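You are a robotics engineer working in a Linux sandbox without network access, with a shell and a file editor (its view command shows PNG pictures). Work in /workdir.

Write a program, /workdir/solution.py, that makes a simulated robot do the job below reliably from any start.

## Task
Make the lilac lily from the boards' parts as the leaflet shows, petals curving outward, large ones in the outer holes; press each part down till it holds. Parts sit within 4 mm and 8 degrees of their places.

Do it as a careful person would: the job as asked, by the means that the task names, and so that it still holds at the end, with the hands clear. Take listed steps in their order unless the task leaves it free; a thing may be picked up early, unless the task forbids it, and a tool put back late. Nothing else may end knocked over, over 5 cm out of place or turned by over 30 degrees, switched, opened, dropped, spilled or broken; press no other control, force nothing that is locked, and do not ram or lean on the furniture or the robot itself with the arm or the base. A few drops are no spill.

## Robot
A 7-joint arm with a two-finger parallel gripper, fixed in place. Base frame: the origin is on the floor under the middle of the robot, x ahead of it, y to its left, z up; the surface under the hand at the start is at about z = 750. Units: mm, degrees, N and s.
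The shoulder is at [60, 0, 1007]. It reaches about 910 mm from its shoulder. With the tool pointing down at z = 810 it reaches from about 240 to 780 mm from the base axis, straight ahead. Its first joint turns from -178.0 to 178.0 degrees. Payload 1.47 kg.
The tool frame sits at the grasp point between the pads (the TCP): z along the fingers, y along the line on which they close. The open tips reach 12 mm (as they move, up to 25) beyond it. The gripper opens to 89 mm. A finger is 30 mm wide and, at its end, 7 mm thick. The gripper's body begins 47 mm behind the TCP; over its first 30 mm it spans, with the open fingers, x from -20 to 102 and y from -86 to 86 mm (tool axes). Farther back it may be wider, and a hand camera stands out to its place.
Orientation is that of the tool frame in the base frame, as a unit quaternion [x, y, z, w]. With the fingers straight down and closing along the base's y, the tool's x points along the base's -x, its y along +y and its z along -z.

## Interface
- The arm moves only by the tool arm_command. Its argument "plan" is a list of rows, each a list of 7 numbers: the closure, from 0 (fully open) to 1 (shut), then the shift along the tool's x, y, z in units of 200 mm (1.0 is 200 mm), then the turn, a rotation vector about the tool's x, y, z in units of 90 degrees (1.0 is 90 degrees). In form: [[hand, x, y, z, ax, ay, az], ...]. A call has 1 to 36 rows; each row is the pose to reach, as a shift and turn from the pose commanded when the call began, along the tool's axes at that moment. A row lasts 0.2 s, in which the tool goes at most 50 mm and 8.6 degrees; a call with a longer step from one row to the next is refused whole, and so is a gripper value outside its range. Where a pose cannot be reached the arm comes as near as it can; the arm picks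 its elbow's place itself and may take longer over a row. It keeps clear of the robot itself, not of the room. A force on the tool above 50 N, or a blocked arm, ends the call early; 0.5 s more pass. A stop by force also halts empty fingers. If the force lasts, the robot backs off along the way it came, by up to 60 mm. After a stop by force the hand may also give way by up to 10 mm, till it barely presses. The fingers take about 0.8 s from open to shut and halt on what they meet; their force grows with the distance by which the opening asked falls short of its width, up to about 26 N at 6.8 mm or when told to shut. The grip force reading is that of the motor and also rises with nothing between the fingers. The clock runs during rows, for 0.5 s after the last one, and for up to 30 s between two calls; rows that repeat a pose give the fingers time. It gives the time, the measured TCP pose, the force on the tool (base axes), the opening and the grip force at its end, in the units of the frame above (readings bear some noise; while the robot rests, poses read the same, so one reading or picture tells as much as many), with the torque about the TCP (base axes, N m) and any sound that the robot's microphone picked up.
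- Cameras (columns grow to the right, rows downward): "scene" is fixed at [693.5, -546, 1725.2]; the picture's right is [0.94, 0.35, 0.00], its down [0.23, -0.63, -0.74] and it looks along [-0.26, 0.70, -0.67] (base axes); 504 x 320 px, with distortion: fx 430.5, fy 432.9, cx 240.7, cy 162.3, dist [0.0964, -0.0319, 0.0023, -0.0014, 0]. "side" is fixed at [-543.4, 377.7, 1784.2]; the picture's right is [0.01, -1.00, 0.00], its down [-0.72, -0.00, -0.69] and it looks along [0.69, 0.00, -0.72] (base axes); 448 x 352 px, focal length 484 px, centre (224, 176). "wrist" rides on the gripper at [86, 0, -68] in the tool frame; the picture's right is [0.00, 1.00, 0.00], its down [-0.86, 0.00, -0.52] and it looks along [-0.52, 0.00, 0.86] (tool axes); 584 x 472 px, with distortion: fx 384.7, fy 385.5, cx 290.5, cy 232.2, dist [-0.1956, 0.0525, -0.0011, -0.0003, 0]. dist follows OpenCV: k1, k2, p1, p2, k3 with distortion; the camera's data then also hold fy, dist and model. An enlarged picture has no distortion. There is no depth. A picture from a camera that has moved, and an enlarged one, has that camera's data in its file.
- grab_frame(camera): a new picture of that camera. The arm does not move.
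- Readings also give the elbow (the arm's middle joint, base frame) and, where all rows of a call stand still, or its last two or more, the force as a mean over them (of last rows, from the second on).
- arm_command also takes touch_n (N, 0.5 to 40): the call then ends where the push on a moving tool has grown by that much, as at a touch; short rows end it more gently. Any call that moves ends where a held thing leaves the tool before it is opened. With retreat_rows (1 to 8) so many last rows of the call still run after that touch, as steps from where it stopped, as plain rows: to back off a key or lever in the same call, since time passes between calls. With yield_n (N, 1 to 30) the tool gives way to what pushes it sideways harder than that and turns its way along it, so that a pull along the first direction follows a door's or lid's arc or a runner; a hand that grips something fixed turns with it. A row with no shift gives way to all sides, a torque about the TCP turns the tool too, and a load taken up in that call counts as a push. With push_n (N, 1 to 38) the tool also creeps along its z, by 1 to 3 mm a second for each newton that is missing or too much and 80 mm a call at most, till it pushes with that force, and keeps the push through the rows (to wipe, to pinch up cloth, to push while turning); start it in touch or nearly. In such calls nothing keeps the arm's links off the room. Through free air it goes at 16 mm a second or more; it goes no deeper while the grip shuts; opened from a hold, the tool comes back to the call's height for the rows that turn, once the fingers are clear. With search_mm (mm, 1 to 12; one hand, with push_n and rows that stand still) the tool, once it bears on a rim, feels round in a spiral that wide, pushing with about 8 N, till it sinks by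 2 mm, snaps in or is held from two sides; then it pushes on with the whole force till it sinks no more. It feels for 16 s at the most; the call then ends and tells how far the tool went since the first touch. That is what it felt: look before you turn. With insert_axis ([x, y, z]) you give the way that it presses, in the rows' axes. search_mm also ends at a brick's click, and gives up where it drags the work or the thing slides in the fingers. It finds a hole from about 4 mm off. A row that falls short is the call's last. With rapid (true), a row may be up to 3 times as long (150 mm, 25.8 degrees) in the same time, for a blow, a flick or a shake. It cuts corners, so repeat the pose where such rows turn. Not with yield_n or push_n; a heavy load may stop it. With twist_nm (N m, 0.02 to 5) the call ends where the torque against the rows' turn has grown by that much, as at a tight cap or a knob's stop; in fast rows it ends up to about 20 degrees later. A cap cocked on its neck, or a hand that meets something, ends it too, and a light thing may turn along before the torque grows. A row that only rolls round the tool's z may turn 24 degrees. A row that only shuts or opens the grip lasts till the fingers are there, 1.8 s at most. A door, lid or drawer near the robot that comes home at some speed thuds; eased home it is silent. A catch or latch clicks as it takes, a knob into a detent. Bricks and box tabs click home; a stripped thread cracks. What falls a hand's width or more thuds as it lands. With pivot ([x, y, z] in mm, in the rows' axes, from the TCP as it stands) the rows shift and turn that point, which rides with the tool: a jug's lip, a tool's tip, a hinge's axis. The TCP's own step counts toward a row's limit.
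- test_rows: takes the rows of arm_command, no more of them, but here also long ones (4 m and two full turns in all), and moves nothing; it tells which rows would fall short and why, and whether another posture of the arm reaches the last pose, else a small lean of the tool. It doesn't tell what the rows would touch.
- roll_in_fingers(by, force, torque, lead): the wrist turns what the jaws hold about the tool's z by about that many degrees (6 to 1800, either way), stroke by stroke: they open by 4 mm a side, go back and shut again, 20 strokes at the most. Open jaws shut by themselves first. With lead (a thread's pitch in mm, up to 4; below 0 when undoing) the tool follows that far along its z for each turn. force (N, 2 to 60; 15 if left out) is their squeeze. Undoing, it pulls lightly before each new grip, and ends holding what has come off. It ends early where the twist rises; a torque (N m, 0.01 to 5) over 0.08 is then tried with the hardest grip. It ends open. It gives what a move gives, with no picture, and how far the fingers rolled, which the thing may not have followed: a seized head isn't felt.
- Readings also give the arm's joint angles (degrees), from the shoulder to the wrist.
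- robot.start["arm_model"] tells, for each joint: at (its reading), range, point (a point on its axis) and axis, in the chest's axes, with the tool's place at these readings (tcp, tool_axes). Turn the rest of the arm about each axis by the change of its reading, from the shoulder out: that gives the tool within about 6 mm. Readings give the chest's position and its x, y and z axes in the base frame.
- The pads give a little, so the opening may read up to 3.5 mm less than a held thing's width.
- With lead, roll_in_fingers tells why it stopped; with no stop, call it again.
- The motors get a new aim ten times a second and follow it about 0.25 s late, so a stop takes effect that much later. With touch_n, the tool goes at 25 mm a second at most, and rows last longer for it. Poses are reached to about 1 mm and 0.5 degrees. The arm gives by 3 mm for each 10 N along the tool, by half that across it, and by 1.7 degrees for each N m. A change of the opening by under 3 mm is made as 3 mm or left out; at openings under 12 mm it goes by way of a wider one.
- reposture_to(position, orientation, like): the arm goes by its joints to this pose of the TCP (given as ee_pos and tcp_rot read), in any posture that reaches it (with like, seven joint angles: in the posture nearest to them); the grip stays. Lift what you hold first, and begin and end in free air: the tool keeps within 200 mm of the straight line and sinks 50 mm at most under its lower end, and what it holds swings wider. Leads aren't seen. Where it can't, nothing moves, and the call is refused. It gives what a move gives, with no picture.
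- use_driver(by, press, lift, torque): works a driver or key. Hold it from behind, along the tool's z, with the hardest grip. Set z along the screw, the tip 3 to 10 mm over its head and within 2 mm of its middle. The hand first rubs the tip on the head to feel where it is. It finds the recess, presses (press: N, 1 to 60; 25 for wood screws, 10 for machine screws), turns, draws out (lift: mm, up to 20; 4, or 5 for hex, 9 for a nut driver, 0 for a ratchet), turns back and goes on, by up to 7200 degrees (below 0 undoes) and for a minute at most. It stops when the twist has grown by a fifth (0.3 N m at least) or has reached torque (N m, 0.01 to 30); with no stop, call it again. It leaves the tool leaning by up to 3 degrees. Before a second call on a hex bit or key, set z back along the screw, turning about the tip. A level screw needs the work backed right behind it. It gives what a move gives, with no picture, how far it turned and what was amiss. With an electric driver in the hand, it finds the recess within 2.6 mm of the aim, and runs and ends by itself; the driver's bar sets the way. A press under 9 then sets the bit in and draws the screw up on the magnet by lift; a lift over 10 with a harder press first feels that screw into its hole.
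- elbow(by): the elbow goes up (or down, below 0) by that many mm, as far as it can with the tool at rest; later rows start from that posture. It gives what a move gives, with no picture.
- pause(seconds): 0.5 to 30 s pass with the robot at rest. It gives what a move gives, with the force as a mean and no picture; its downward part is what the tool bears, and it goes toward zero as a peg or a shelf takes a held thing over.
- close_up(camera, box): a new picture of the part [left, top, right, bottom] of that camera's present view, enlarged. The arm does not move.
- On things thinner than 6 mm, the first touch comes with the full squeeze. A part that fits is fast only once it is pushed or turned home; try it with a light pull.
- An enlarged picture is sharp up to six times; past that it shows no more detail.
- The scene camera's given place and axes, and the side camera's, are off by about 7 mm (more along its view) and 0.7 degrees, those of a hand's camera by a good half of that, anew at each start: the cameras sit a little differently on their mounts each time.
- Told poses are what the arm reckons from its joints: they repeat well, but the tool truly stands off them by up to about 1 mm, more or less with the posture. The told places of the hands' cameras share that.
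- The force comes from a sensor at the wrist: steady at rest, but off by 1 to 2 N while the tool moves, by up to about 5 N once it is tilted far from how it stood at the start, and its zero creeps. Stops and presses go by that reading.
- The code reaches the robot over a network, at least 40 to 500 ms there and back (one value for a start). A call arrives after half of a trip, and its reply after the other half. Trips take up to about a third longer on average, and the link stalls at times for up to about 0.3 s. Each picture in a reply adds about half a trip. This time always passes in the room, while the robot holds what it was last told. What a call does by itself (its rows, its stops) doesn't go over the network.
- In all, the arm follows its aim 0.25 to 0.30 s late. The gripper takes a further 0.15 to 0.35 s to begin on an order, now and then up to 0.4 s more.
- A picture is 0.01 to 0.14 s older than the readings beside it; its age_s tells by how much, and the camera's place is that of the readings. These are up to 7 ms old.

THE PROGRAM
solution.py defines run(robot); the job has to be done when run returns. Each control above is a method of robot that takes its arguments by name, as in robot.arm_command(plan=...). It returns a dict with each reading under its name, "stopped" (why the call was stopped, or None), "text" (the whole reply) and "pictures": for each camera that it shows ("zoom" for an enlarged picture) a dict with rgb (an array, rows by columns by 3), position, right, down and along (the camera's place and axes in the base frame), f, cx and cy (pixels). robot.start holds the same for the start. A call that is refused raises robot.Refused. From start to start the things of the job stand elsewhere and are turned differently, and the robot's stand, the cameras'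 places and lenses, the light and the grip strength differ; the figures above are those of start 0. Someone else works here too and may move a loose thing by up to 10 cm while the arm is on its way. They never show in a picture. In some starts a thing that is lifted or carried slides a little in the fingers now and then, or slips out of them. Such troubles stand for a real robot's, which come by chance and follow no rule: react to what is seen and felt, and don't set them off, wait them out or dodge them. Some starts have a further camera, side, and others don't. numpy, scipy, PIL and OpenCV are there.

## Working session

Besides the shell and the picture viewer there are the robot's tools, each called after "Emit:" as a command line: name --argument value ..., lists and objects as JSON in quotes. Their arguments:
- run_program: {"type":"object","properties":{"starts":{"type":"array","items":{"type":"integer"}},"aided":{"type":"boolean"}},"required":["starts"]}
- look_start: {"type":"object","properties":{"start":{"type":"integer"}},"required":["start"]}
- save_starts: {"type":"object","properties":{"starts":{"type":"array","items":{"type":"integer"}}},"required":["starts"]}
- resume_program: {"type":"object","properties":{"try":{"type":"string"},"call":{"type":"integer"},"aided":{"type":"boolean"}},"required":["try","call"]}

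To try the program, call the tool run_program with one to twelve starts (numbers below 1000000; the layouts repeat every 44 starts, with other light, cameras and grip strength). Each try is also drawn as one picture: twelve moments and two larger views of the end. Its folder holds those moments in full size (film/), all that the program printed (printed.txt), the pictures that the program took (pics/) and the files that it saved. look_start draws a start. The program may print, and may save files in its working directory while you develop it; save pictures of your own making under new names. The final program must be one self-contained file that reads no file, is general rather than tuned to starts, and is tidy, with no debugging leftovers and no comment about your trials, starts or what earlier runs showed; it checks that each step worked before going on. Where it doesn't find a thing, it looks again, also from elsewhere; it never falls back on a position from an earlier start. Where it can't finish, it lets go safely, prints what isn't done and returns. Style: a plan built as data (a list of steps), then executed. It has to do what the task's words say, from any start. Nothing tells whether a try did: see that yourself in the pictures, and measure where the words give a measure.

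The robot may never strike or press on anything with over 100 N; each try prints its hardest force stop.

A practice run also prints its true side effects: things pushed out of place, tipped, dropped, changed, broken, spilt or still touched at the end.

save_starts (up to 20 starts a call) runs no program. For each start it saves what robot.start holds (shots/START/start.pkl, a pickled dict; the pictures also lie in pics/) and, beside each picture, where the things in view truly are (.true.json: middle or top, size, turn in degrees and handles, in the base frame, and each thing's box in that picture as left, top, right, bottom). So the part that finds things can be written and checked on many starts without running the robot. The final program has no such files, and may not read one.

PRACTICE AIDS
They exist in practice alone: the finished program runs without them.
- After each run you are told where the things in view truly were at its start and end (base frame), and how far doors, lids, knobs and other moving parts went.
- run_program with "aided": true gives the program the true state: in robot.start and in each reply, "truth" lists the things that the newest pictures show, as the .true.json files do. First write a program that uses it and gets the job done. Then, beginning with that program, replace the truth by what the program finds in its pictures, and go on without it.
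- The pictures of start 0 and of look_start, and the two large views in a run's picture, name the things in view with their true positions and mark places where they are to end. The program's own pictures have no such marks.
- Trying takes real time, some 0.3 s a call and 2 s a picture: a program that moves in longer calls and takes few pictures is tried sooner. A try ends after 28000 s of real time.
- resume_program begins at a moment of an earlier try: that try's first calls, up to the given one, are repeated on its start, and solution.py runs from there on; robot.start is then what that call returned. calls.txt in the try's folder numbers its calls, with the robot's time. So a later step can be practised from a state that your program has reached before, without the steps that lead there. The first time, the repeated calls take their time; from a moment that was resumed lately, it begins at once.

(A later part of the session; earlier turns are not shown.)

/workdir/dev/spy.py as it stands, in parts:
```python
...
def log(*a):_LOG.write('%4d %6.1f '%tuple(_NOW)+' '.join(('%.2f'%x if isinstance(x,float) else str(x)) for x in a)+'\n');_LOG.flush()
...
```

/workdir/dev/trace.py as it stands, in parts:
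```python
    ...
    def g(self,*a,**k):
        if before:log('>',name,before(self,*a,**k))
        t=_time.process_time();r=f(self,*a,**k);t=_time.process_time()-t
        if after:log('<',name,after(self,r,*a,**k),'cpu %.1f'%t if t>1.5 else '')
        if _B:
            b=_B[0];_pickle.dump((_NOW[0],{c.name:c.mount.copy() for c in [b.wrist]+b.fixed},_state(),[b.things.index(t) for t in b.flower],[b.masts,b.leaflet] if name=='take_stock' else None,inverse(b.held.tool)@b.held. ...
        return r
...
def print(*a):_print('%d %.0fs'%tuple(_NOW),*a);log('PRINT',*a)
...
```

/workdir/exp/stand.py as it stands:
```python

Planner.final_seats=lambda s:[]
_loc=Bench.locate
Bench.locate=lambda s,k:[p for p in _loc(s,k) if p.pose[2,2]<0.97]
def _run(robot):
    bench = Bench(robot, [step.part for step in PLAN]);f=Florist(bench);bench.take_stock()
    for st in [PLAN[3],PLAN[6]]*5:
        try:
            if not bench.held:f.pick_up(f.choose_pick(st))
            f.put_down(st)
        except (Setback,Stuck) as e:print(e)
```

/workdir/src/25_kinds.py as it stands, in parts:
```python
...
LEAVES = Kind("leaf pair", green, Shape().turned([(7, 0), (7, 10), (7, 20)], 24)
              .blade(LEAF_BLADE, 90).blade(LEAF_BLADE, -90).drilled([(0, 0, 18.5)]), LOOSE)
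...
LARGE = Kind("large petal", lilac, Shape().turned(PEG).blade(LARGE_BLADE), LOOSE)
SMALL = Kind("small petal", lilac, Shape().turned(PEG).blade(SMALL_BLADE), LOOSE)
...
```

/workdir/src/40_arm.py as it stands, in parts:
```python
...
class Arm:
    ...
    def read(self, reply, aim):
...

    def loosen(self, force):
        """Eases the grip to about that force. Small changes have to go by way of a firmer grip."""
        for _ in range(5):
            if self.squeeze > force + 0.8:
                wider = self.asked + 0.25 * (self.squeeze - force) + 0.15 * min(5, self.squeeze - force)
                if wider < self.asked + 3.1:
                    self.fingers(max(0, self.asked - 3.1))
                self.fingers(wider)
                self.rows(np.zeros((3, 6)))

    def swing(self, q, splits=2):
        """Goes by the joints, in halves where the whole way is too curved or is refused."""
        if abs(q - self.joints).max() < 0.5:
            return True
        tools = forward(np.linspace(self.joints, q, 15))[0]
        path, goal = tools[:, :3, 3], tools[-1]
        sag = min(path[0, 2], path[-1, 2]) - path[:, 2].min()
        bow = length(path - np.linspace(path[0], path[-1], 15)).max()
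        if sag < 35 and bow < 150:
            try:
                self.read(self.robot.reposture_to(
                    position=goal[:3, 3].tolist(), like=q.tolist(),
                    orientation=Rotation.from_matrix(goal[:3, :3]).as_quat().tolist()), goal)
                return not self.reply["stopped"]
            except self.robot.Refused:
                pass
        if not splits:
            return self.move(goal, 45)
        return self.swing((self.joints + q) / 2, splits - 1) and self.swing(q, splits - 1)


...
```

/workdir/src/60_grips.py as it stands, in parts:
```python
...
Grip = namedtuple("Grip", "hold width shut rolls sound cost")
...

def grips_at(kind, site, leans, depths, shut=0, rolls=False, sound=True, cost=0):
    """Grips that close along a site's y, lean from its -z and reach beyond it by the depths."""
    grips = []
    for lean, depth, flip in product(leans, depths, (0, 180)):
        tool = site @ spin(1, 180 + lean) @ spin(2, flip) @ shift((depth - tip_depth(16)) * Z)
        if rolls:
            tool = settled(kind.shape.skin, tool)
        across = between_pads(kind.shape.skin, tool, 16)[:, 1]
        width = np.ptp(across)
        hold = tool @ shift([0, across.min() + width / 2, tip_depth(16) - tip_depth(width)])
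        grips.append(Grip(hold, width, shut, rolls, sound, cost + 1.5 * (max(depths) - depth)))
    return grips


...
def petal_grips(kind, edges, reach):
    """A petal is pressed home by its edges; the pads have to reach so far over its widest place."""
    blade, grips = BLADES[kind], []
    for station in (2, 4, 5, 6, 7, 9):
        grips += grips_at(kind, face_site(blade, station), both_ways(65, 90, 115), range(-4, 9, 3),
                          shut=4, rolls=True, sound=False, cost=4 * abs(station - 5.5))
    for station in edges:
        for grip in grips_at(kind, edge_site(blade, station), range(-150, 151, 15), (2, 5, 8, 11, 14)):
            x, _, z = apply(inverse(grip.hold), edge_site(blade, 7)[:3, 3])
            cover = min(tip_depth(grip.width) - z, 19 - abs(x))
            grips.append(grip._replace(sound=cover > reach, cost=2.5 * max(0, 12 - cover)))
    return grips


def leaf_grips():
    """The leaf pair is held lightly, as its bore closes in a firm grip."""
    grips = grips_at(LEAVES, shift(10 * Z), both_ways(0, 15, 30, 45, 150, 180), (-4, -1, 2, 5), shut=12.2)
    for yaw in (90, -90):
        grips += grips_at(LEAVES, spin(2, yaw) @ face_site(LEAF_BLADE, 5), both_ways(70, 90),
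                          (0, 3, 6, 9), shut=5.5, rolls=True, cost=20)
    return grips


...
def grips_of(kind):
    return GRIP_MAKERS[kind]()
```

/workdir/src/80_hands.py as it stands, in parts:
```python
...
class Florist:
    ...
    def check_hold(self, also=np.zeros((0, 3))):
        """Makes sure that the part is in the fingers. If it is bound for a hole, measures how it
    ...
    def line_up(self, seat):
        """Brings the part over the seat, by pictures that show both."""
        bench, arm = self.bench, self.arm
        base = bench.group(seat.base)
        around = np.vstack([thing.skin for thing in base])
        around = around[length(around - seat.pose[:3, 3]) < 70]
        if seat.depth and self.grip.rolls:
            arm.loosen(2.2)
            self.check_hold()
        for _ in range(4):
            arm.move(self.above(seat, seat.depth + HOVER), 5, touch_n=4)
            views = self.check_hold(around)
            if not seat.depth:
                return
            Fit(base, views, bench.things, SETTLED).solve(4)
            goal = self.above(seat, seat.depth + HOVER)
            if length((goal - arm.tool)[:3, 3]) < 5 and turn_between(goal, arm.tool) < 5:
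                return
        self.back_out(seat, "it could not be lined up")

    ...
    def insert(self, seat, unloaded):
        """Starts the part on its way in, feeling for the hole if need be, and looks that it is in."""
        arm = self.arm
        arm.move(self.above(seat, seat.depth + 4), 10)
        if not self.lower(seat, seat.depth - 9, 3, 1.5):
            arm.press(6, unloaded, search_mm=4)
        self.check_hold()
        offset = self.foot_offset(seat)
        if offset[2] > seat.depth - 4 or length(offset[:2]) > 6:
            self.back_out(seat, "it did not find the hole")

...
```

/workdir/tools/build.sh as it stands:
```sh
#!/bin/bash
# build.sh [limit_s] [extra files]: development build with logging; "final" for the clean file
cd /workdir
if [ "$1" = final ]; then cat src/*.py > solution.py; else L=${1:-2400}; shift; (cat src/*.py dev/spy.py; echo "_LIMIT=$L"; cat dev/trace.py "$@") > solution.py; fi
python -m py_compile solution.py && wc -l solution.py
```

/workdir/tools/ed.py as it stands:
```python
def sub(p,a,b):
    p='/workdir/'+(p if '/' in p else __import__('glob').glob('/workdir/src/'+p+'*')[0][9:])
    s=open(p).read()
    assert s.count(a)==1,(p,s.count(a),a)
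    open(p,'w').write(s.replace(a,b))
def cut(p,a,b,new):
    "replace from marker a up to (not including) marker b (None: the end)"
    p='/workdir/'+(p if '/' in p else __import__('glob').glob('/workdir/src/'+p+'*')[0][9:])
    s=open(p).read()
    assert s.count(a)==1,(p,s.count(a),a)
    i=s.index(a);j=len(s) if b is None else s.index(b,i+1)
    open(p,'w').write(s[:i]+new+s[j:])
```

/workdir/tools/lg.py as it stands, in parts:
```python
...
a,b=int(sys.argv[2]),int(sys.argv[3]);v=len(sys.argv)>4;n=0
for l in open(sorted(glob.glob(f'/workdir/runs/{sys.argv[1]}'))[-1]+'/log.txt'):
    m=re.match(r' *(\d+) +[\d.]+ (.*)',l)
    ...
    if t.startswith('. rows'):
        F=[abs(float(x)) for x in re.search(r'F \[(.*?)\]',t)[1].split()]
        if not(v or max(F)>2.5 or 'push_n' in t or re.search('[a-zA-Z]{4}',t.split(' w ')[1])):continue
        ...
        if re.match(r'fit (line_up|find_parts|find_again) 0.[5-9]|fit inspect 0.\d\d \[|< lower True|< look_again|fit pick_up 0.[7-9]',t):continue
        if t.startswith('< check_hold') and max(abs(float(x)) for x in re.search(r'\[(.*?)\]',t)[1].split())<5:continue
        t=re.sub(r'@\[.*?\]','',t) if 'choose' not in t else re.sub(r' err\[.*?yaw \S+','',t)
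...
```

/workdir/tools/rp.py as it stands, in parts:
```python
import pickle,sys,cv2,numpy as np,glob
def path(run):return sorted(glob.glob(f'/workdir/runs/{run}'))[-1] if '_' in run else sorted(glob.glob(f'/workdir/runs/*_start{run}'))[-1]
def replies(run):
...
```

```bash
cd /workdir
PYTHONPATH=tools python - <<'E'
from ed import *
cut('40',"    def loosen(self","    def swing(","")
sub('80',"""        if seat.depth and self.grip.rolls:
            arm.loosen(2.2)
            self.check_hold()
""","")
sub('60',"def grips_at(kind, site, leans, depths, shut=0,","def grips_at(kind, site, leans, depths, shut=0.0,")
sub('60',"grips.append(Grip(hold, width, shut, rolls,","grips.append(Grip(hold, width, shut * width, rolls,")
sub('60',"shut=4, rolls=True","shut=0.76, rolls=True")
sub('60',"shut=12.2","shut=0.87")
sub('60',"shut=5.5","shut=0.76")
E
tools/build.sh 420 exp/stand.py; cat tools/grips.py; OMP_NUM_THREADS=1 python - <<'E'
exec(open('/workdir/dev/off.py').read())
for k in (LEAVES,LARGE,SMALL):
    print(k.name,sorted({(round(g.width,1),round(g.cost)) for g in grips_of(k) if g.shut})[:60])
E
```

```text
1887 solution.py
import sys;sys.path.insert(0,'/workdir/tools')
from rp import *
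for run in sys.argv[1:]:
    R=replies(run);last=88.8;o=[]
    for i,(n,kw,r) in enumerate(R):
        if n=='arm_command':
            a=88.8*(1-kw['plan'][0][0])
            if a<last-.1 and a<22:o.append('%d: %.1f>%.1f/%.1fN>%.1f/%.1f'%(i,a,r['gripper_width'],r['gripper_force'],R[i+1][2]['gripper_width'],R[i+1][2]['gripper_force']))
            last=a
    print(run,' | '.join(o))
leaf pair [(np.float64(7.1), 34), (np.float64(7.2), 34), (np.float64(7.3), 34), (np.float64(7.5), 24), (np.float64(7.5), 29), (np.float64(7.6), 34), (np.float64(7.8), 29), (np.float64(8.6), 20), (np.float64(9.0), 20), (np.float64(9.0), 24), (np.float64(14.0), 0), (np.float64(14.0), 4), (np.float64(14.0), 9), (np.float64(14.0), 14), (np.float64(14.6), 0), (np.float64(14.6), 4), (np.float64(14.6), 9), (np.float64(14.6), 14), (np.float64(21.7), 0), (np.float64(21.7), 4), (np.float64(21.7), 9), (np.float64(21.7), 14)]
large petal [(np.float64(5.6), 32), (np.float64(5.7), 32), (np.float64(6.0), 28), (np.float64(6.3), 24), (np.float64(6.3), 32), (np.float64(6.4), 28), (np.float64(6.5), 23), (np.float64(6.5), 24), (np.float64(6.6), 20), (np.float64(6.9), 20), (np.float64(6.9), 32), (np.float64(7.1), 16), (np.float64(7.1), 20), (np.float64(7.1), 24), (np.float64(7.2), 15), (np.float64(7.3), 20), (np.float64(7.3), 23), (np.float64(7.3), 32), (np.float64(7.5), 16), (np.float64(7.5), 20), (np.float64(7.5), 24), (np.float64(7.5), 32), (np.float64(7.6), 11), (np.float64(7.6), 16), (np.float64(7.6), 24), (np.float64(7.7), 16), (np.float64(7.7), 24), (np.float64(7.7), 32), (np.float64(7.8), 28), (np.float64(7.9), 11), (np.float64(7.9), 16), (np.float64(7.9), 23), (np.float64(8.0), 10), (np.float64(8.0), 15), (np.float64(8.0), 20), (np.float64(8.0), 28), (np.float64(8.0), 32), (np.float64(8.1), 32), (np.float64(8.2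), 20), (np.float64(8.3), 23), (np.float64(8.4), 6), (np.float64(8.6), 28), (np.float64(8.7), 18), (np.float64(8.8), 6), (np.float64(8.8), 11), (np.float64(8.8), 15), (np.float64(8.8), 18), (np.float64(8.9), 14), (np.float64(8.9), 15), (np.float64(8.9), 20), (np.float64(9.0), 14), (np.float64(9.0), 28), (np.float64(9.1), 6), (np.float64(9.2), 10), (np.float64(9.2), 18), (np.float64(9.3), 23), (np.float64(9.4), 11), (np.float64(9.5), 28), (np.float64(9.6), 2), (np.float64(9.6), 15)]
small petal [(np.float64(5.1), 32), (np.float64(5.6), 24), (np.float64(5.7), 24), (np.float64(5.8), 20), (np.float64(5.9), 28), (np.float64(6.0), 24), (np.float64(6.0), 32), (np.float64(6.1), 20), (np.float64(6.1), 24), (np.float64(6.3), 20), (np.float64(6.3), 32), (np.float64(6.4), 15), (np.float64(6.4), 20), (np.float64(6.5), 20), (np.float64(6.5), 23), (np.float64(6.6), 24), (np.float64(6.6), 32), (np.float64(6.7), 11), (np.float64(6.8), 24), (np.float64(6.9), 16), (np.float64(6.9), 20), (np.float64(6.9), 23), (np.float64(6.9), 24), (np.float64(6.9), 28), (np.float64(6.9), 32), (np.float64(7.0), 11), (np.float64(7.1), 16), (np.float64(7.2), 23), (np.float64(7.3), 16), (np.float64(7.3), 32), (np.float64(7.4), 15), (np.float64(7.4), 28), (np.float64(7.5), 10), (np.float64(7.6), 16), (np.float64(7.6), 20), (np.float64(7.6), 28), (np.float64(7.6), 32), (np.float64(7.8), 11), (np.float64(7.9), 18), (np.float64(7.9), 20), (np.float64(8.0), 15), (np.float64(8.0), 23), (np.float64(8.2), 15), (np.float64(8.2), 18), (np.float64(8.3), 16), (np.float64(8.4), 6), (np.float64(8.4), 14), (np.float64(8.4), 20), (np.float64(8.4), 23), (np.float64(8.5), 11), (np.float64(8.5), 28), (np.float64(8.6), 10), (np.float64(8.6), 11), (np.float64(8.6), 18), (np.float64(8.6), 28), (np.float64(8.7), 16), (np.float64(8.8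), 2), (np.float64(8.8), 10), (np.float64(9.0), 6), (np.float64(9.0), 11)]
```

```bash
cd /workdir && PYTHONPATH=tools python - <<'E'
from ed import *
sub('60',"""(-4, -1, 2, 5), shut=0.87)
""","""(-4, -1, 2, 5), shut=0.87)
    grips = [grip for grip in grips if grip.width < 15]
""")
E
tools/build.sh 420 exp/stand.py
```

```text
1888 solution.py
```

Emit:
run_program --starts '[0,23,17,13]' --aided true

```text
start 0: the program ran to its end; ended at 351 s after 307 calls; force stops 0; side effects: none; picture: runs/026_start0/film.png
truly, at the start (base frame, mm): iron stem holder middle [392.0, 353.0, 775.0], turned 10.0 degrees; green leaf pair middle [661.0, 179.0, 770.0], turned -79.0 degrees; large lily petal middle [148.0, 611.0, 763.0], turned -64.0 degrees; large lily petal middle [79.0, 557.0, 759.0], turned 66.0 degrees; large lily petal middle [300.0, 513.0, 758.0], turned -118.0 degrees; small lily petal middle [158.0, 395.0, 753.0], turned -142.0 degrees; small lily petal middle [200.0, 594.0, 761.0], turned -110.0 degrees; small lily petal middle [109.0, 461.0, 755.0], turned 50.0 degrees; taped lily stem middle [545.0, 290.0, 828.0], turned -52.0 degrees; green lily calyx middle [444.0, 171.0, 769.0], turned 51.0 degrees; white lily stamen bunch middle [584.0, 122.0, 811.0], turned -52.0 degrees; petal board middle [187.0, 521.0, 763.0], turned -42.0 degrees; stem board middle [572.0, 201.0, 768.0], turned -52.0 degrees; lily leaflet middle [526.0, 679.0, 926.0], turned -44.0 degrees
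truly, at the end (base frame, mm): iron stem holder middle [392.0, 353.0, 775.0], turned 10.0 degrees; green leaf pair middle [661.0, 179.0, 770.0], turned -79.0 degrees; large lily petal middle [155.0, 593.0, 765.0], turned -82.0 degrees; large lily petal middle [125.0, 505.0, 794.0], turned 61.0 degrees; large lily petal middle [247.0, 677.0, 754.0], turned 111.0 degrees; small lily petal middle [457.0, 457.0, 753.0], turned 94.0 degrees; small lily petal middle [233.0, 478.0, 801.0], turned 111.0 degrees; small lily petal middle [119.0, 542.0, 801.0], turned -72.0 degrees; taped lily stem middle [545.0, 290.0, 828.0], turned -52.0 degrees; green lily calyx middle [444.0, 171.0, 769.0], turned 51.0 degrees; white lily stamen bunch middle [584.0, 122.0, 811.0], turned -52.0 degrees; lily leaflet middle [526.0, 679.0, 926.0], turned -44.0 degrees; petal board middle [185.0, 523.0, 763.0], turned -40.0 degrees; stem board middle [572.0, 201.0, 768.0], turned -52.0 degrees; lilac pipe cleaner middle [713.0, 575.0, 759.0]; lilac pipe cleaner middle [717.0, 573.0, 763.0]
truly, parts that move: glue gun trigger turns from 0 (shut) to 22 (open) degrees: -0 at the start, -0 to -0 on the way, -0 at the end
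187 221s it could not be lined up
199 233s it did not find the hole
276 321s it is not in the fingers

start 23: the program ran to its end; ended at 276 s after 258 calls; force stops 1, the hardest at 50 N; side effects: none; picture: runs/026_start23/film.png
truly, at the start (base frame, mm): iron stem holder middle [429.0, -143.0, 775.0], turned 35.0 degrees; green leaf pair middle [463.0, -503.0, 760.0], turned -9.0 degrees; large lily petal middle [233.0, 183.0, 757.0], turned 167.0 degrees; large lily petal middle [424.0, 194.0, 763.0], turned -1.0 degrees; large lily petal middle [414.0, 31.0, 760.0], turned 29.0 degrees; small lily petal middle [260.0, 285.0, 753.0], turned -151.0 degrees; small lily petal middle [391.0, 64.0, 778.0], turned -99.0 degrees; small lily petal middle [267.0, 25.0, 759.0], turned -94.0 degrees; taped lily stem middle [422.0, -279.0, 828.0], turned -83.0 degrees; green lily calyx middle [291.0, -334.0, 769.0], turned -81.0 degrees; white lily stamen bunch middle [367.0, -443.0, 811.0], turned -83.0 degrees; petal board middle [365.0, 118.0, 763.0], turned -86.0 degrees; lily leaflet middle [705.0, -2.0, 926.0], turned -88.0 degrees; stem board middle [399.0, -369.0, 768.0], turned -83.0 degrees
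truly, at the end (base frame, mm): iron stem holder middle [429.0, -143.0, 775.0], turned 35.0 degrees; green leaf pair middle [463.0, -503.0, 760.0], turned -9.0 degrees; large lily petal middle [555.0, 217.0, 768.0], turned 161.0 degrees; large lily petal middle [486.0, 240.0, 795.0], turned -80.0 degrees; large lily petal middle [444.0, 63.0, 760.0], turned 10.0 degrees; small lily petal middle [382.0, 106.0, 801.0], turned -64.0 degrees; small lily petal middle [399.0, 171.0, 801.0], turned -85.0 degrees; small lily petal middle [267.0, 36.0, 753.0], turned -109.0 degrees; taped lily stem middle [422.0, -279.0, 828.0], turned -83.0 degrees; green lily calyx middle [291.0, -334.0, 769.0], turned -81.0 degrees; white lily stamen bunch middle [367.0, -443.0, 811.0], turned -83.0 degrees; petal board middle [423.0, 162.0, 763.0], turned -101.0 degrees; lily leaflet middle [705.0, -2.0, 926.0], turned -88.0 degrees; stem board middle [399.0, -369.0, 768.0], turned -83.0 degrees
139 159s it sits askew in the fingers
189 212s the arm was stopped on its way
208 235s it was not where it had been seen
220 248s it was not where it had been seen
245 276s it is not in the fingers

start 17: the program ran to its end; ended at 375 s after 316 calls; force stops 0; side effects: none; picture: runs/026_start17/film.png
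truly, at the start (base frame, mm): iron stem holder middle [451.0, -34.0, 775.0], turned -10.0 degrees; green leaf pair middle [472.0, -472.0, 770.0], turned -175.0 degrees; large lily petal middle [433.0, 265.0, 796.0], turned -90.0 degrees; large lily petal middle [446.0, 192.0, 765.0], turned -171.0 degrees; large lily petal middle [327.0, 344.0, 757.0], turned 125.0 degrees; small lily petal middle [458.0, 336.0, 753.0], turned -73.0 degrees; small lily petal middle [465.0, 94.0, 757.0], turned 66.0 degrees; small lily petal middle [320.0, 87.0, 753.0], turned -119.0 degrees; taped lily stem middle [457.0, -266.0, 828.0], turned -92.0 degrees; green lily calyx middle [380.0, -237.0, 777.0], turned -90.0 degrees; white lily stamen bunch middle [378.0, -419.0, 811.0], turned -92.0 degrees; petal board middle [385.0, 190.0, 763.0], turned -90.0 degrees; green floral tape roll middle [560.0, 445.0, 756.0], turned -90.0 degrees; spare glue stick middle [525.0, 570.0, 753.0], turned -86.0 degrees; pliers middle [598.0, 548.0, 758.0], turned -80.0 degrees
truly, at the end (base frame, mm): iron stem holder middle [396.0, -39.0, 775.0], turned -11.0 degrees; green leaf pair middle [472.0, -472.0, 770.0], turned -175.0 degrees; large lily petal middle [437.0, 272.0, 794.0], turned -89.0 degrees; large lily petal middle [448.0, 198.0, 765.0], turned -171.0 degrees; large lily petal middle [520.0, -160.0, 757.0], turned 33.0 degrees; small lily petal middle [321.0, 196.0, 801.0], turned 92.0 degrees; small lily petal middle [289.0, 123.0, 769.0], turned -115.0 degrees; small lily petal middle [352.0, 288.0, 802.0], turned -36.0 degrees; taped lily stem middle [457.0, -266.0, 828.0], turned -92.0 degrees; green lily calyx middle [380.0, -237.0, 777.0], turned -90.0 degrees;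 white lily stamen bunch middle [378.0, -419.0, 811.0], turned -92.0 degrees; stem board middle [420.0, -351.0, 768.0], turned -92.0 degrees; petal board middle [387.0, 196.0, 763.0], turned -90.0 degrees; lily leaflet middle [752.0, 45.0, 926.0], turned -89.0 degrees; lilac pipe cleaner middle [812.0, -164.0, 778.0]; lilac pipe cleaner middle [812.0, -161.0, 768.0]
136 182s it is not in the fingers
187 238s it is not in the fingers
254 311s it is not in the fingers
311 375s it is not in the fingers
311 375s no small petal could be gripped

start 13: the program ran to its end; ended at 280 s after 223 calls; force stops 0; side effects: none; picture: runs/026_start13/film.png
truly, at the start (base frame, mm): iron stem holder middle [533.0, 323.0, 775.0], turned -33.0 degrees; green leaf pair middle [696.0, 111.0, 770.0], turned 78.0 degrees; large lily petal middle [211.0, 475.0, 774.0], turned 123.0 degrees; large lily petal middle [281.0, 467.0, 796.0], turned -46.0 degrees; large lily petal middle [340.0, 433.0, 765.0], turned -116.0 degrees; small lily petal middle [134.0, 447.0, 763.0], turned -103.0 degrees; small lily petal middle [382.0, 351.0, 753.0], turned -39.0 degrees; small lily petal middle [268.0, 328.0, 757.0], turned -127.0 degrees; taped lily stem middle [612.0, 134.0, 828.0], turned -40.0 degrees; green lily calyx middle [512.0, 118.0, 773.0], turned -132.0 degrees; white lily stamen bunch middle [683.0, -24.0, 811.0], turned -40.0 degrees; stem board middle [656.0, 52.0, 768.0], turned -40.0 degrees
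truly, at the end (base frame, mm): iron stem holder middle [533.0, 323.0, 775.0], turned -33.0 degrees; green leaf pair middle [696.0, 111.0, 770.0], turned 78.0 degrees; large lily petal middle [256.0, 327.0, 794.0], turned 148.0 degrees; large lily petal middle [289.0, 477.0, 794.0], turned -43.0 degrees; large lily petal middle [200.0, 538.0, 794.0], turned 21.0 degrees; small lily petal middle [216.0, 428.0, 801.0], turned 21.0 degrees; small lily petal middle [164.0, 528.0, 775.0], turned -127.0 degrees; small lily petal middle [283.0, 333.0, 757.0], turned -121.0 degrees; taped lily stem middle [612.0, 134.0, 828.0], turned -40.0 degrees; green lily calyx middle [512.0, 118.0, 773.0], turned -132.0 degrees; white lily stamen bunch middle [683.0, -24.0, 811.0], turned -40.0 degrees; petal board middle [254.0, 441.0, 763.0], turned -45.0 degrees; green floral tape roll middle [222.0, 711.0, 756.0], turned -45.0 degrees; spare glue stick middle [109.0, 774.0, 753.0], turned -41.0 degrees; pliers middle [176.0, 810.0, 758.0], turned -35.0 degrees
truly, parts that move: glue gun switch turns from -12 (shut) to 12 (open) degrees: 12 at the start, 12 to 12 on the way, 12 at the end
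123 152s it did not find the hole
140 170s it did not find the hole
201 246s it is not in the fingers
201 246s no large petal could be found
222 279s it is not in the fingers
222 279s no large petal could be found
222 279s no small petal could be gripped
```

```bash
cd /workdir && cat > tools/tr.py <<'E'
# tr.py RUN... : one line per transfer
import sys,re,glob
for run in sys.argv[1:]:
  for d in sorted(glob.glob(f'/workdir/runs/{run}')):
    print('==',d.split('/')[-1]);o='';nw=0
    for l in open(d+'/log.txt'):
        m=re.match(r' *(\d+) +([\d.]+) (.*)',l)
        if not m:continue
        n=m[1];t=re.sub(r' +',' ',m[3]).replace('[ ','[').replace(' ]',']').strip()
        I=lambda s:' '.join('%.0f'%float(x) for x in s.split()).replace('-0','0')
        if t.startswith('< choose_pick'):
            if o:print(o)
            g=re.search(r'choose_pick (\w+).*cost (\d+).* up \[(.*?)\] hold \[(.*?)\] z.* w (\S+) open \S+ tilt (\d+)',t)
            o=f'{n} {g[1]} c{g[2]} up[{I(g[3])}] h[{I(g[4])}] w{g[5]} t{g[6]}:';nw=0;last=None
        elif t.startswith('. rows'):
            w=re.search(r' w (\S+) (\S+)',t);last='%.1f/%.1f'%(float(w[1]),float(w[2]))
            F=max(abs(float(x)) for x in re.search(r'F \[(.*?)\]',t)[1].split())
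            if 'search_mm' in t:o+=' SEARCH'
            elif 'push_n' in t:o+=' press'
            elif F>7:o+=' F%.0f@%s'%(F,n)
            for k in ('snap','pop','thud','left the'):
                if k in t:o+=' '+k.upper()[:4]
        elif t.startswith('. swing') and 'stopped' in t:o+=' SWINGSTOP@'+n
        elif t.startswith('fit fit_in_hand'):fit=t.split()[2][1:]
        elif t.startswith('< check_hold'):
            h=[float(x) for x in re.search(r'\[(.*?)\]',t)[1].split()]
            if nw==0 or max(abs(a-b) for a,b in zip(h,h0))>3:o+=f' {last} m{globals().get("fit","")} [{I(" ".join(map(str,h)))}]';h0=h
            nw=1;fit=''
        elif t.startswith('> line_up'):
            o+=f' |{n} '+('HOME' if 'True' in t else 'STAND' if re.search(r'(9.5|19.5)\] final',t) else 'REST')
        elif t.startswith('< inspect'):o+=' => '+t.split()[2][0]+' up[%s]'%I(re.search(r'up \[(.*?)\]',t)[1])
        elif t.startswith('PRINT'):o+=f' !{n}'+t[5:]
        elif t.startswith('< carry_out'):o+=' ***%ss'%m[2]
    print(o)
E
python tools/tr.py '026*'
```

```text
== 026_start0
26 large c48 up[-83 -45 34] h[-20 22 65] w11.4 t31: LEFT 8.9/1.2 m.77 [-2 -3 2 -13 2 -6] |41 REST => F up[-90 -27 34]
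52 small c49 up[90 -40 19] h[22 7 73] w9.1 t26: 7.7/2.9 m.76 [0 2 0 7 1 4] |66 STAND => F up[5 -8 100]
90 large c48 up[-90 -27 34] h[-20 22 65] w11.4 t23: 9.6/2.4 m.85 [2 -4 2 -16 -4 -5] |105 STAND 9.1/1.4 m.77 [3 -5 3 -16 -8 -6] SEARCH 10.3/3.9 m.61 [1 -6 2 -17 -5 0] => F up[7 -7 100]
130 small c51 up[-86 -48 20] h[-22 4 67] w8.7 t25: 7.2/2.7 m.75 [-2 -2 1 -4 0 0] |143 REST => F up[-83 -52 21]
154 large c52 up[-74 -54 40] h[-22 22 66] w7.7 t33: F7@162 7.2/3.6 m.51 [3 -2 -4 -7 -5 -1] |170 STAND 7.2/3.7 m.70 [4 -5 2 -16 -7 -3] 7.2/3.6 m.56 [4 -6 3 -20 -8 -3] !187 it could not be lined up |188 STAND SEARCH 7.2/4.1 m.41 [-2 -6 0 -18 1 -10] !199 it did not find the hole |203 REST 7.2/4.2 m.77 [-1 -5 -1 -19 -3 -8] => F up[-71 -50 50]
214 small c55 up[-83 -52 21] h[-22 4 67] w8.7 t25: 6.0/7.1 m.80 [0 -1 1 -6 0 1] |228 STAND => T up[-2 -11 99]
252 large c53 up[83 -40 39] h[22 29 71] w7.9 t30: LEFT !276 it is not in the fingers
276 small c62 up[-83 -52 21] h[-22 4 67] w8.7 t25: 7.2/2.7 m.78 [-1 -2 0 -6 -1 0] |293 REST 6.7/1.7 m.70 [-1 -4 1 -10 -2 1] => F up[-82 -52 23]
== 026_start13
26 large c50 up[-91 -23 34] h[-22 22 66] w7.7 t21: 6.7/8.4 m.50 [0 -2 0 -9 0 3] |41 STAND 6.4/7.9 m.72 [1 -3 -3 -18 -3 -8] SEARCH => T up[7 -9 99]
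62 small c56 up[-100 -2 4] h[-25 4 68] w6.3 t22: 4.0/17.6 m.68 [-1 -1 0 -5 1 3] |77 STAND 4.0/17.9 m.73 [-2 -2 -1 -8 1 -2] => T up[2 -11 99]
97 large c83 up[67 -40 62] h[24 55 79] w7.7 t43: 6.1/27.0 m.59 [-3 -2 2 -7 3 -4] |110 STAND SEARCH 5.1/26.4 m.55 [-3 -3 5 -10 8 -8] !123 it did not find the hole |125 STAND 5.1/26.3 m.72 [-3 -3 4 -6 9 -5] SEARCH 5.1/26.9 m.60 [-3 -4 6 -10 6 -8] !140 it did not find the hole |141 STAND 5.1/26.5 m.73 [-2 -4 4 -5 7 -4] => F up[-3 -10 100]
161 small c62 up[-82 -53 21] h[-22 7 73] w9.1 t29: 7.2/1.9 m.81 [0 -2 2 -10 -3 -6] |179 STAND SEARCH !201 it is not in the fingers !201 no large petal could be found
201 small c85 up[6 76 -64] h[25 7 24] w7.3 t43: !222 it is not in the fingers !222 no large petal could be found !222 no small petal could be gripped
== 026_start17
34 large c53 up[-91 -25 33] h[-15 21 62] w12.7 t22: 9.9/2.4 m.85 [0 -2 1 -10 -1 -4] |48 REST => F up[-91 -25 32]
59 small c56 up[-80 -52 31] h[-22 7 73] w9.1 t24: 6.1/5.8 m.88 [-1 -3 0 -10 2 -4] |75 STAND 5.4/5.7 m.42 [18 -2 8 -7 -44 -6] 5.4/5.8 m.80 [14 -3 -3 -9 -20 -6] SEARCH => F up[20 6 98]
112 large c52 up[-91 -25 32] h[-15 15 57] w12.2 t20: LEFT !136 it is not in the fingers
136 small c57 up[-84 -51 21] h[-22 4 67] w8.7 t24: 7.1/3.1 m.67 [-1 -1 1 -5 0 1] |149 REST => F up[-83 -52 21]
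160 large c54 up[-91 -26 33] h[-15 28 66] w10.4 t25: 8.8/4.3 m.87 [2 -2 -1 -10 -1 -6] !187 it is not in the fingers
187 small c60 up[-83 -52 21] h[-22 7 73] w9.1 t28: 5.4/8.2 m.75 [0 1 3 -4 0 3] |203 STAND 5.1/8.1 m.74 [12 2 9 -4 -18 7] 5.1/8.4 m.73 [8 2 4 -2 -5 10] => T up[-4 -10 99]
230 large c49 up[-91 -25 33] h[-22 29 71] w7.9 t25: LEFT !254 it is not in the fingers
254 small c115 up[-62 -73 29] h[-24 4 70] w7.6 t9: 7.1/5.0 m.87 [2 -1 -1 2 -5 0] |270 STAND 7.1/5.6 m.84 [1 1 0 6 -5 2] => T up[5 -10 99]
286 large c51 up[92 -22 32] h[15 21 62] w12.7 t21: LEFT !311 it is not in the fingers !311 no small petal could be gripped
== 026_start23
26 large c50 up[-98 -14 17] h[-22 29 71] w7.9 t25: 6.5/7.3 m.85 [0 -2 0 -16 0 -7] |42 STAND => T up[1 -10 99]
58 small c60 up[-84 -50 21] h[-22 7 73] w9.1 t28: 6.1/5.5 m.83 [1 -2 1 -10 -2 -4] |74 STAND => T up[-1 -11 99]
90 large c69 up[-91 -25 32] h[-15 15 57] w12.2 t20: 9.7/2.7 m.79 [1 -4 2 -9 -3 -3] |106 REST => F up[-100 8 -4]
117 small c63 up[-55 -60 58] h[0 -2 85] w27.1 t37: 12.7/28.0 m.89 [0 0 2 -3 1 -4] |135 STAND !139 it sits askew in the fingers |144 REST => F up[-84 -51 21]
152 small c81 up[-84 -51 21] h[-24 14 82] w8.6 t13: 6.5/7.5 m.78 [1 0 0 1 2 2] |169 STAND 5.5/6.4 m.91 [1 -2 0 -7 4 0] => T up[1 -9 100]
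188 large c45 up[-100 8 -4] h[-15 21 62] w12.7 t23: !189 the arm was stopped on its way
189 small c92 up[-97 -16 20] h[-22 15 80] w8.4 t1: !208 it was not where it had been seen
208 large c49 up[-100 8 -4] h[-15 21 62] w12.7 t23: !220 it was not where it had been seen
220 small c70 up[-83 -52 21] h[-22 4 67] w8.7 t25: LEFT !245 it is not in the fingers
```

```bash
cd /workdir && python tools/lg.py 026_start23 180 192 v | cut -c1-200; python tools/tr.py '025*' | cut -c1-130 | sed -E 's/ c[0-9]+ up\[[^]]*\]//; s/ (STAND|REST).*/ \1/'
```

```text
182 in_hand 0.76 sc 0.63 small@[327.8 123.5 759.5] err[-0.8 0.2 0.8] tilt 13/12 yaw -64/-64
182 < check_hold [0.8 -1.9 0.4 -8.2 3.6 -0.7]
182 < insert [0.6 0.3 7.2]
183 r2 {touch_n: 4} [318.1 139.9 839.6] F [0.2 -0.9 0.9] w 5.50 6.10
183 < lower True h 2.9
184 r1 [318.2 139.9 839.5] F [0.2 -0.8 0] w 32.90 0.20
185 r3 [299 163 844.5] F [0.6 -0.5 0.2] w 32.90 0.00
188 fit inspect 0.62 [-0.2 -0.1 -0.4 0 0 -0.1] board@[363 117.7 749.8] err[-0.9 0.8 -0.2] tilt 0/0 yaw -86/-86
188 fit inspect 0.75 small@[317.8 114.5 759.6] err[-0.9 0.4 0] tilt 5/5 yaw -68/-67
188 < inspect True [-0.1 -0.4 0.3 -5.1 -0.4 -1.7] up [0.8 -8.9 99.6]
188 < choose_pick large@[570 215 769] err[-0.6 0.6 0.2] tilt 92/92 yaw -101/-104 cost 45/2 up [-99 8.1 -3.6] hold [-14 21 62] z [89 -18 -41] w 12 open 29 tilt 23
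189 . swing [76.9 17.4 -7 142.2 -47.3 79 -37.2] dq 44 dt 2 off 35 the force on the tool passed its limit at 50 N (the readings are from after the stop); the commanded pose is
189 PRINT the arm was stopped on its way
189 < choose_pick small@[227 52 753] err[-1.6 1.1 0.2] tilt 79/79 yaw -96/-96 cost 92/23 up [-96 -16 19] hold [-22 15 80] z [95 21 -22] w 8.4 open 25 tilt 1
190 . swing [17.8 -2 11.1 145.2 -100.1 17.2 -30.4] dq 74 dt 2.5 off 14
191 . swing [-69.2 -20.7 57 148 -154.9 -45.4 -21.4] dq 88 dt 2.6 off 1
192 r1 [283.8 1.6 857.6] F [0.3 -0.3 0.1] w 88.70 0.00
== 025_start0
26 large h[-20 22 65] w11.4 t31: 6.0/15.6 m.73 [-4 -3 2 -12 7 -3] |40 REST
51 small h[22 7 73] w9.1 t26: 5.3/8.7 m.74 [-1 1 2 5 3 -2] |64 STAND
81 large h[-15 21 62] w12.7 t23: 6.7/7.7 m.73 [-1 -2 2 -7 0 -5] |94 REST
105 small h[-22 4 67] w8.7 t24: 4.3/15.3 m.69 [0 -2 1 -2 1 3] |121 STAND
137 large h[-15 21 62] w12.7 t23: 6.7/7.7 m.76 [2 -3 2 -9 -4 -2] |153 STAND
180 small h[-18 10 69] w9.1 t27: 5.3/11.9 m.66 [2 -2 0 -3 -1 3] |197 STAND
218 small h[-25 8 24] w6.9 t30: !239 it is not in the fingers
239 large h[-22 22 66] w7.7 t33: F7@247 6.0/11.8 m.62 [2 -4 2 -12 -2 3] |255 STAND
277 small h[27 4 71] w6.8 t0: 4.1/16.2 m.50 [-3 0 4 2 15 -6] |295 STAND
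== 025_start13
26 large h[-22 22 66] w7.7 t22: 6.4/9.6 m.53 [0 -2 -1 -11 0 3] |41 STAND
68 small h[-25 4 68] w6.3 t22: 4.5/17.2 m.73 [-1 -1 1 -1 1 1] |83 STAND
99 large h[22 22 66] w7.7 t18: 6.7/9.6 m.70 [0 2 -4 16 8 1] |113 STAND
138 small h[-22 7 73] w9.1 t29: 4.8/14.9 m.84 [1 -2 1 -11 1 -2] |158 STAND
179 small h[-25 8 74] w6.9 t38: 5.6/8.7 m.63 [1 -1 -4 -3 7 3] |197 STAND
== 025_start17
34 large h[-15 21 62] w12.7 t23: 6.5/9.9 m.77 [1 -1 2 -8 -3 0] |49 STAND
74 small h[-22 7 73] w9.1 t23: 5.1/10.6 m.86 [-2 -3 -3 -9 11 -2] |89 REST
100 large h[-25 23 68] w7.1 t22: 6.5/9.0 m.57 [0 0 -2 -8 -4 0] |114 STAND
132 small h[-22 4 67] w8.7 t25: !144 it was not where it had been seen
144 large h[-15 2 30] w10.4 t36: F18@153 5.4/12.8 m.06 [0 0 0 0 0 0] |156 REST
172 small h[-22 7 73] w9.1 t29: 4.4/15.3 m.83 [0 -2 2 -6 0 -1] |185 REST
196 large h[-15 21 62] w12.7 t22: 6.5/9.6 m.81 [0 -4 0 -9 2 -2] |210 REST
229 small h[-22 4 67] w8.7 t25: 5.1/11.2 m.86 [-1 -1 0 -4 0 1] |244 STAND
262 large h[-20 22 65] w11.4 t23: 6.1/11.7 m.74 [0 -4 1 -12 -1 -1] |277 STAND
302 small h[-18 4 57] w8.6 t21: 4.4/16.9 m.82 [0 0 1 2 2 -3] |317 REST
== 025_start23
26 large h[-22 29 71] w7.9 t25: 6.1/11.3 m.78 [1 -2 0 -18 -1 -5] |42 STAND
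62 small h[0 -4 80] w27.1 t29: 12.7/28.2 m.93 [0 -1 1 -6 0 -1] |78 STAND
94 large h[-22 43 75] w8.3 t10: 8.0/15.2 m.80 [-1 -1 0 -5 3 2] |112 STAND
128 small h[-22 7 73] w9.1 t28: 4.8/10.4 m.84 [1 -2 1 -9 -2 -1] |142 STAND
159 large h[-22 6 51] w7.5 t32: 6.1/11.3 m.00 [0 0 0 0 0 0] |169 REST
177 small h[-18 13 75] w11.5 t21: 6.1/10.2 m.86 [0 -1 2 -4 1 1] |192 STAND
209 large h[-15 21 62] w12.7 t22: 6.8/9.8 m.70 [0 -1 2 -10 2 -2] |223 REST
234 small h[-15 24 81] w11.4 t26: 6.8/9.2 m.78 [-1 0 8 -2 19 7] |250 STAND
267 large h[-15 21 62] w12.7 t22: 6.5/11.2 m.71 [1 -1 2 -9 -2 -1] |283 STAND
307 small h[0 39 79] w26.1 t15: 12.0/28.1 m.82 [0 0 1 -1 -3 1] |328 REST
```

```bash
cd /workdir && python tools/lg.py 026_start13 108 125 v | cut -c1-150; python tools/ov.py 3 0.8 026_start13:112-123
```

```text
109 in_hand 0.59 sc 0.48 large@[248 508.8 836.9] err[-1.7 -3 -0.7] tilt 65/67 yaw 131/122
109 < check_hold [-2.7 -2 1.7 -7.3 3.4 -4]
110 . swing [113.3 2.8 -7.2 140.5 -66.5 66.4 52.1] dq 73 dt 3.2 off 13
110 > line_up board [-75 -45 9.5] final=False up [0 0 100] yaw -140
111 r6 {touch_n: 4} [141.1 408.9 860.8] F [0.8 0 0.5] w 5.10 27.10
114 in_hand 0.73 sc 0.49 large@[137.2 455.8 769.2] err[2.2 -0.3 -0.1] tilt 23/26 yaw 175/162
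114 < check_hold [-2.6 -2.4 4.4 -4.4 4.8 -4]
114 fit line_up 0.91 [-0.2 0.5 -0.5 0 0 -0] board@[245 434 750] err[-2.5 0.7 -0] tilt 0/0 yaw -46/-46
115 r1 [137.9 408.4 854.2] F [0.7 0.1 0.3] w 5.10 26.60
116 r10 {touch_n: 3} [137.9 408.4 844.5] F [1.5 -0.5 1] w 5.10 26.30 TOUCH
116 < lower False h 11.3
117 r6 {push_n: 6.5, search_mm: 4} [141.5 410.9 829.3] F [-1.2 2.3 5.6] w 5.10 26.60
118 r1 [141.9 410.4 829.6] F [-1.2 1.4 4.8] w 5.10 26.00
119 r1 [142.1 409.2 830.3] F [-0.5 1.9 2.8] w 5.10 26.40
122 in_hand 0.55 sc 0.50 large@[148.5 463.8 742.5] err[5.1 0.8 1.6] tilt 12/19 yaw -177/171
122 < check_hold [-2.8 -2.9 5 -10.5 8 -7.5]
123 r5 [143.8 408.4 876.4] F [0.8 0.2 0] w 5.10 25.90
123 PRINT it did not find the hole
124 . swing [103.1 -18.4 -5.4 140.3 -52.7 60.2 24.9] dq 17 dt 1.3 off 2
125 . swing [78.1 -4.5 14.6 146.1 -55.2 70.2 53.9] dq 29 dt 1.4 off 2
125 > line_up board [75 -45 9.5] final=False up [0 0 100] yaw -160
```

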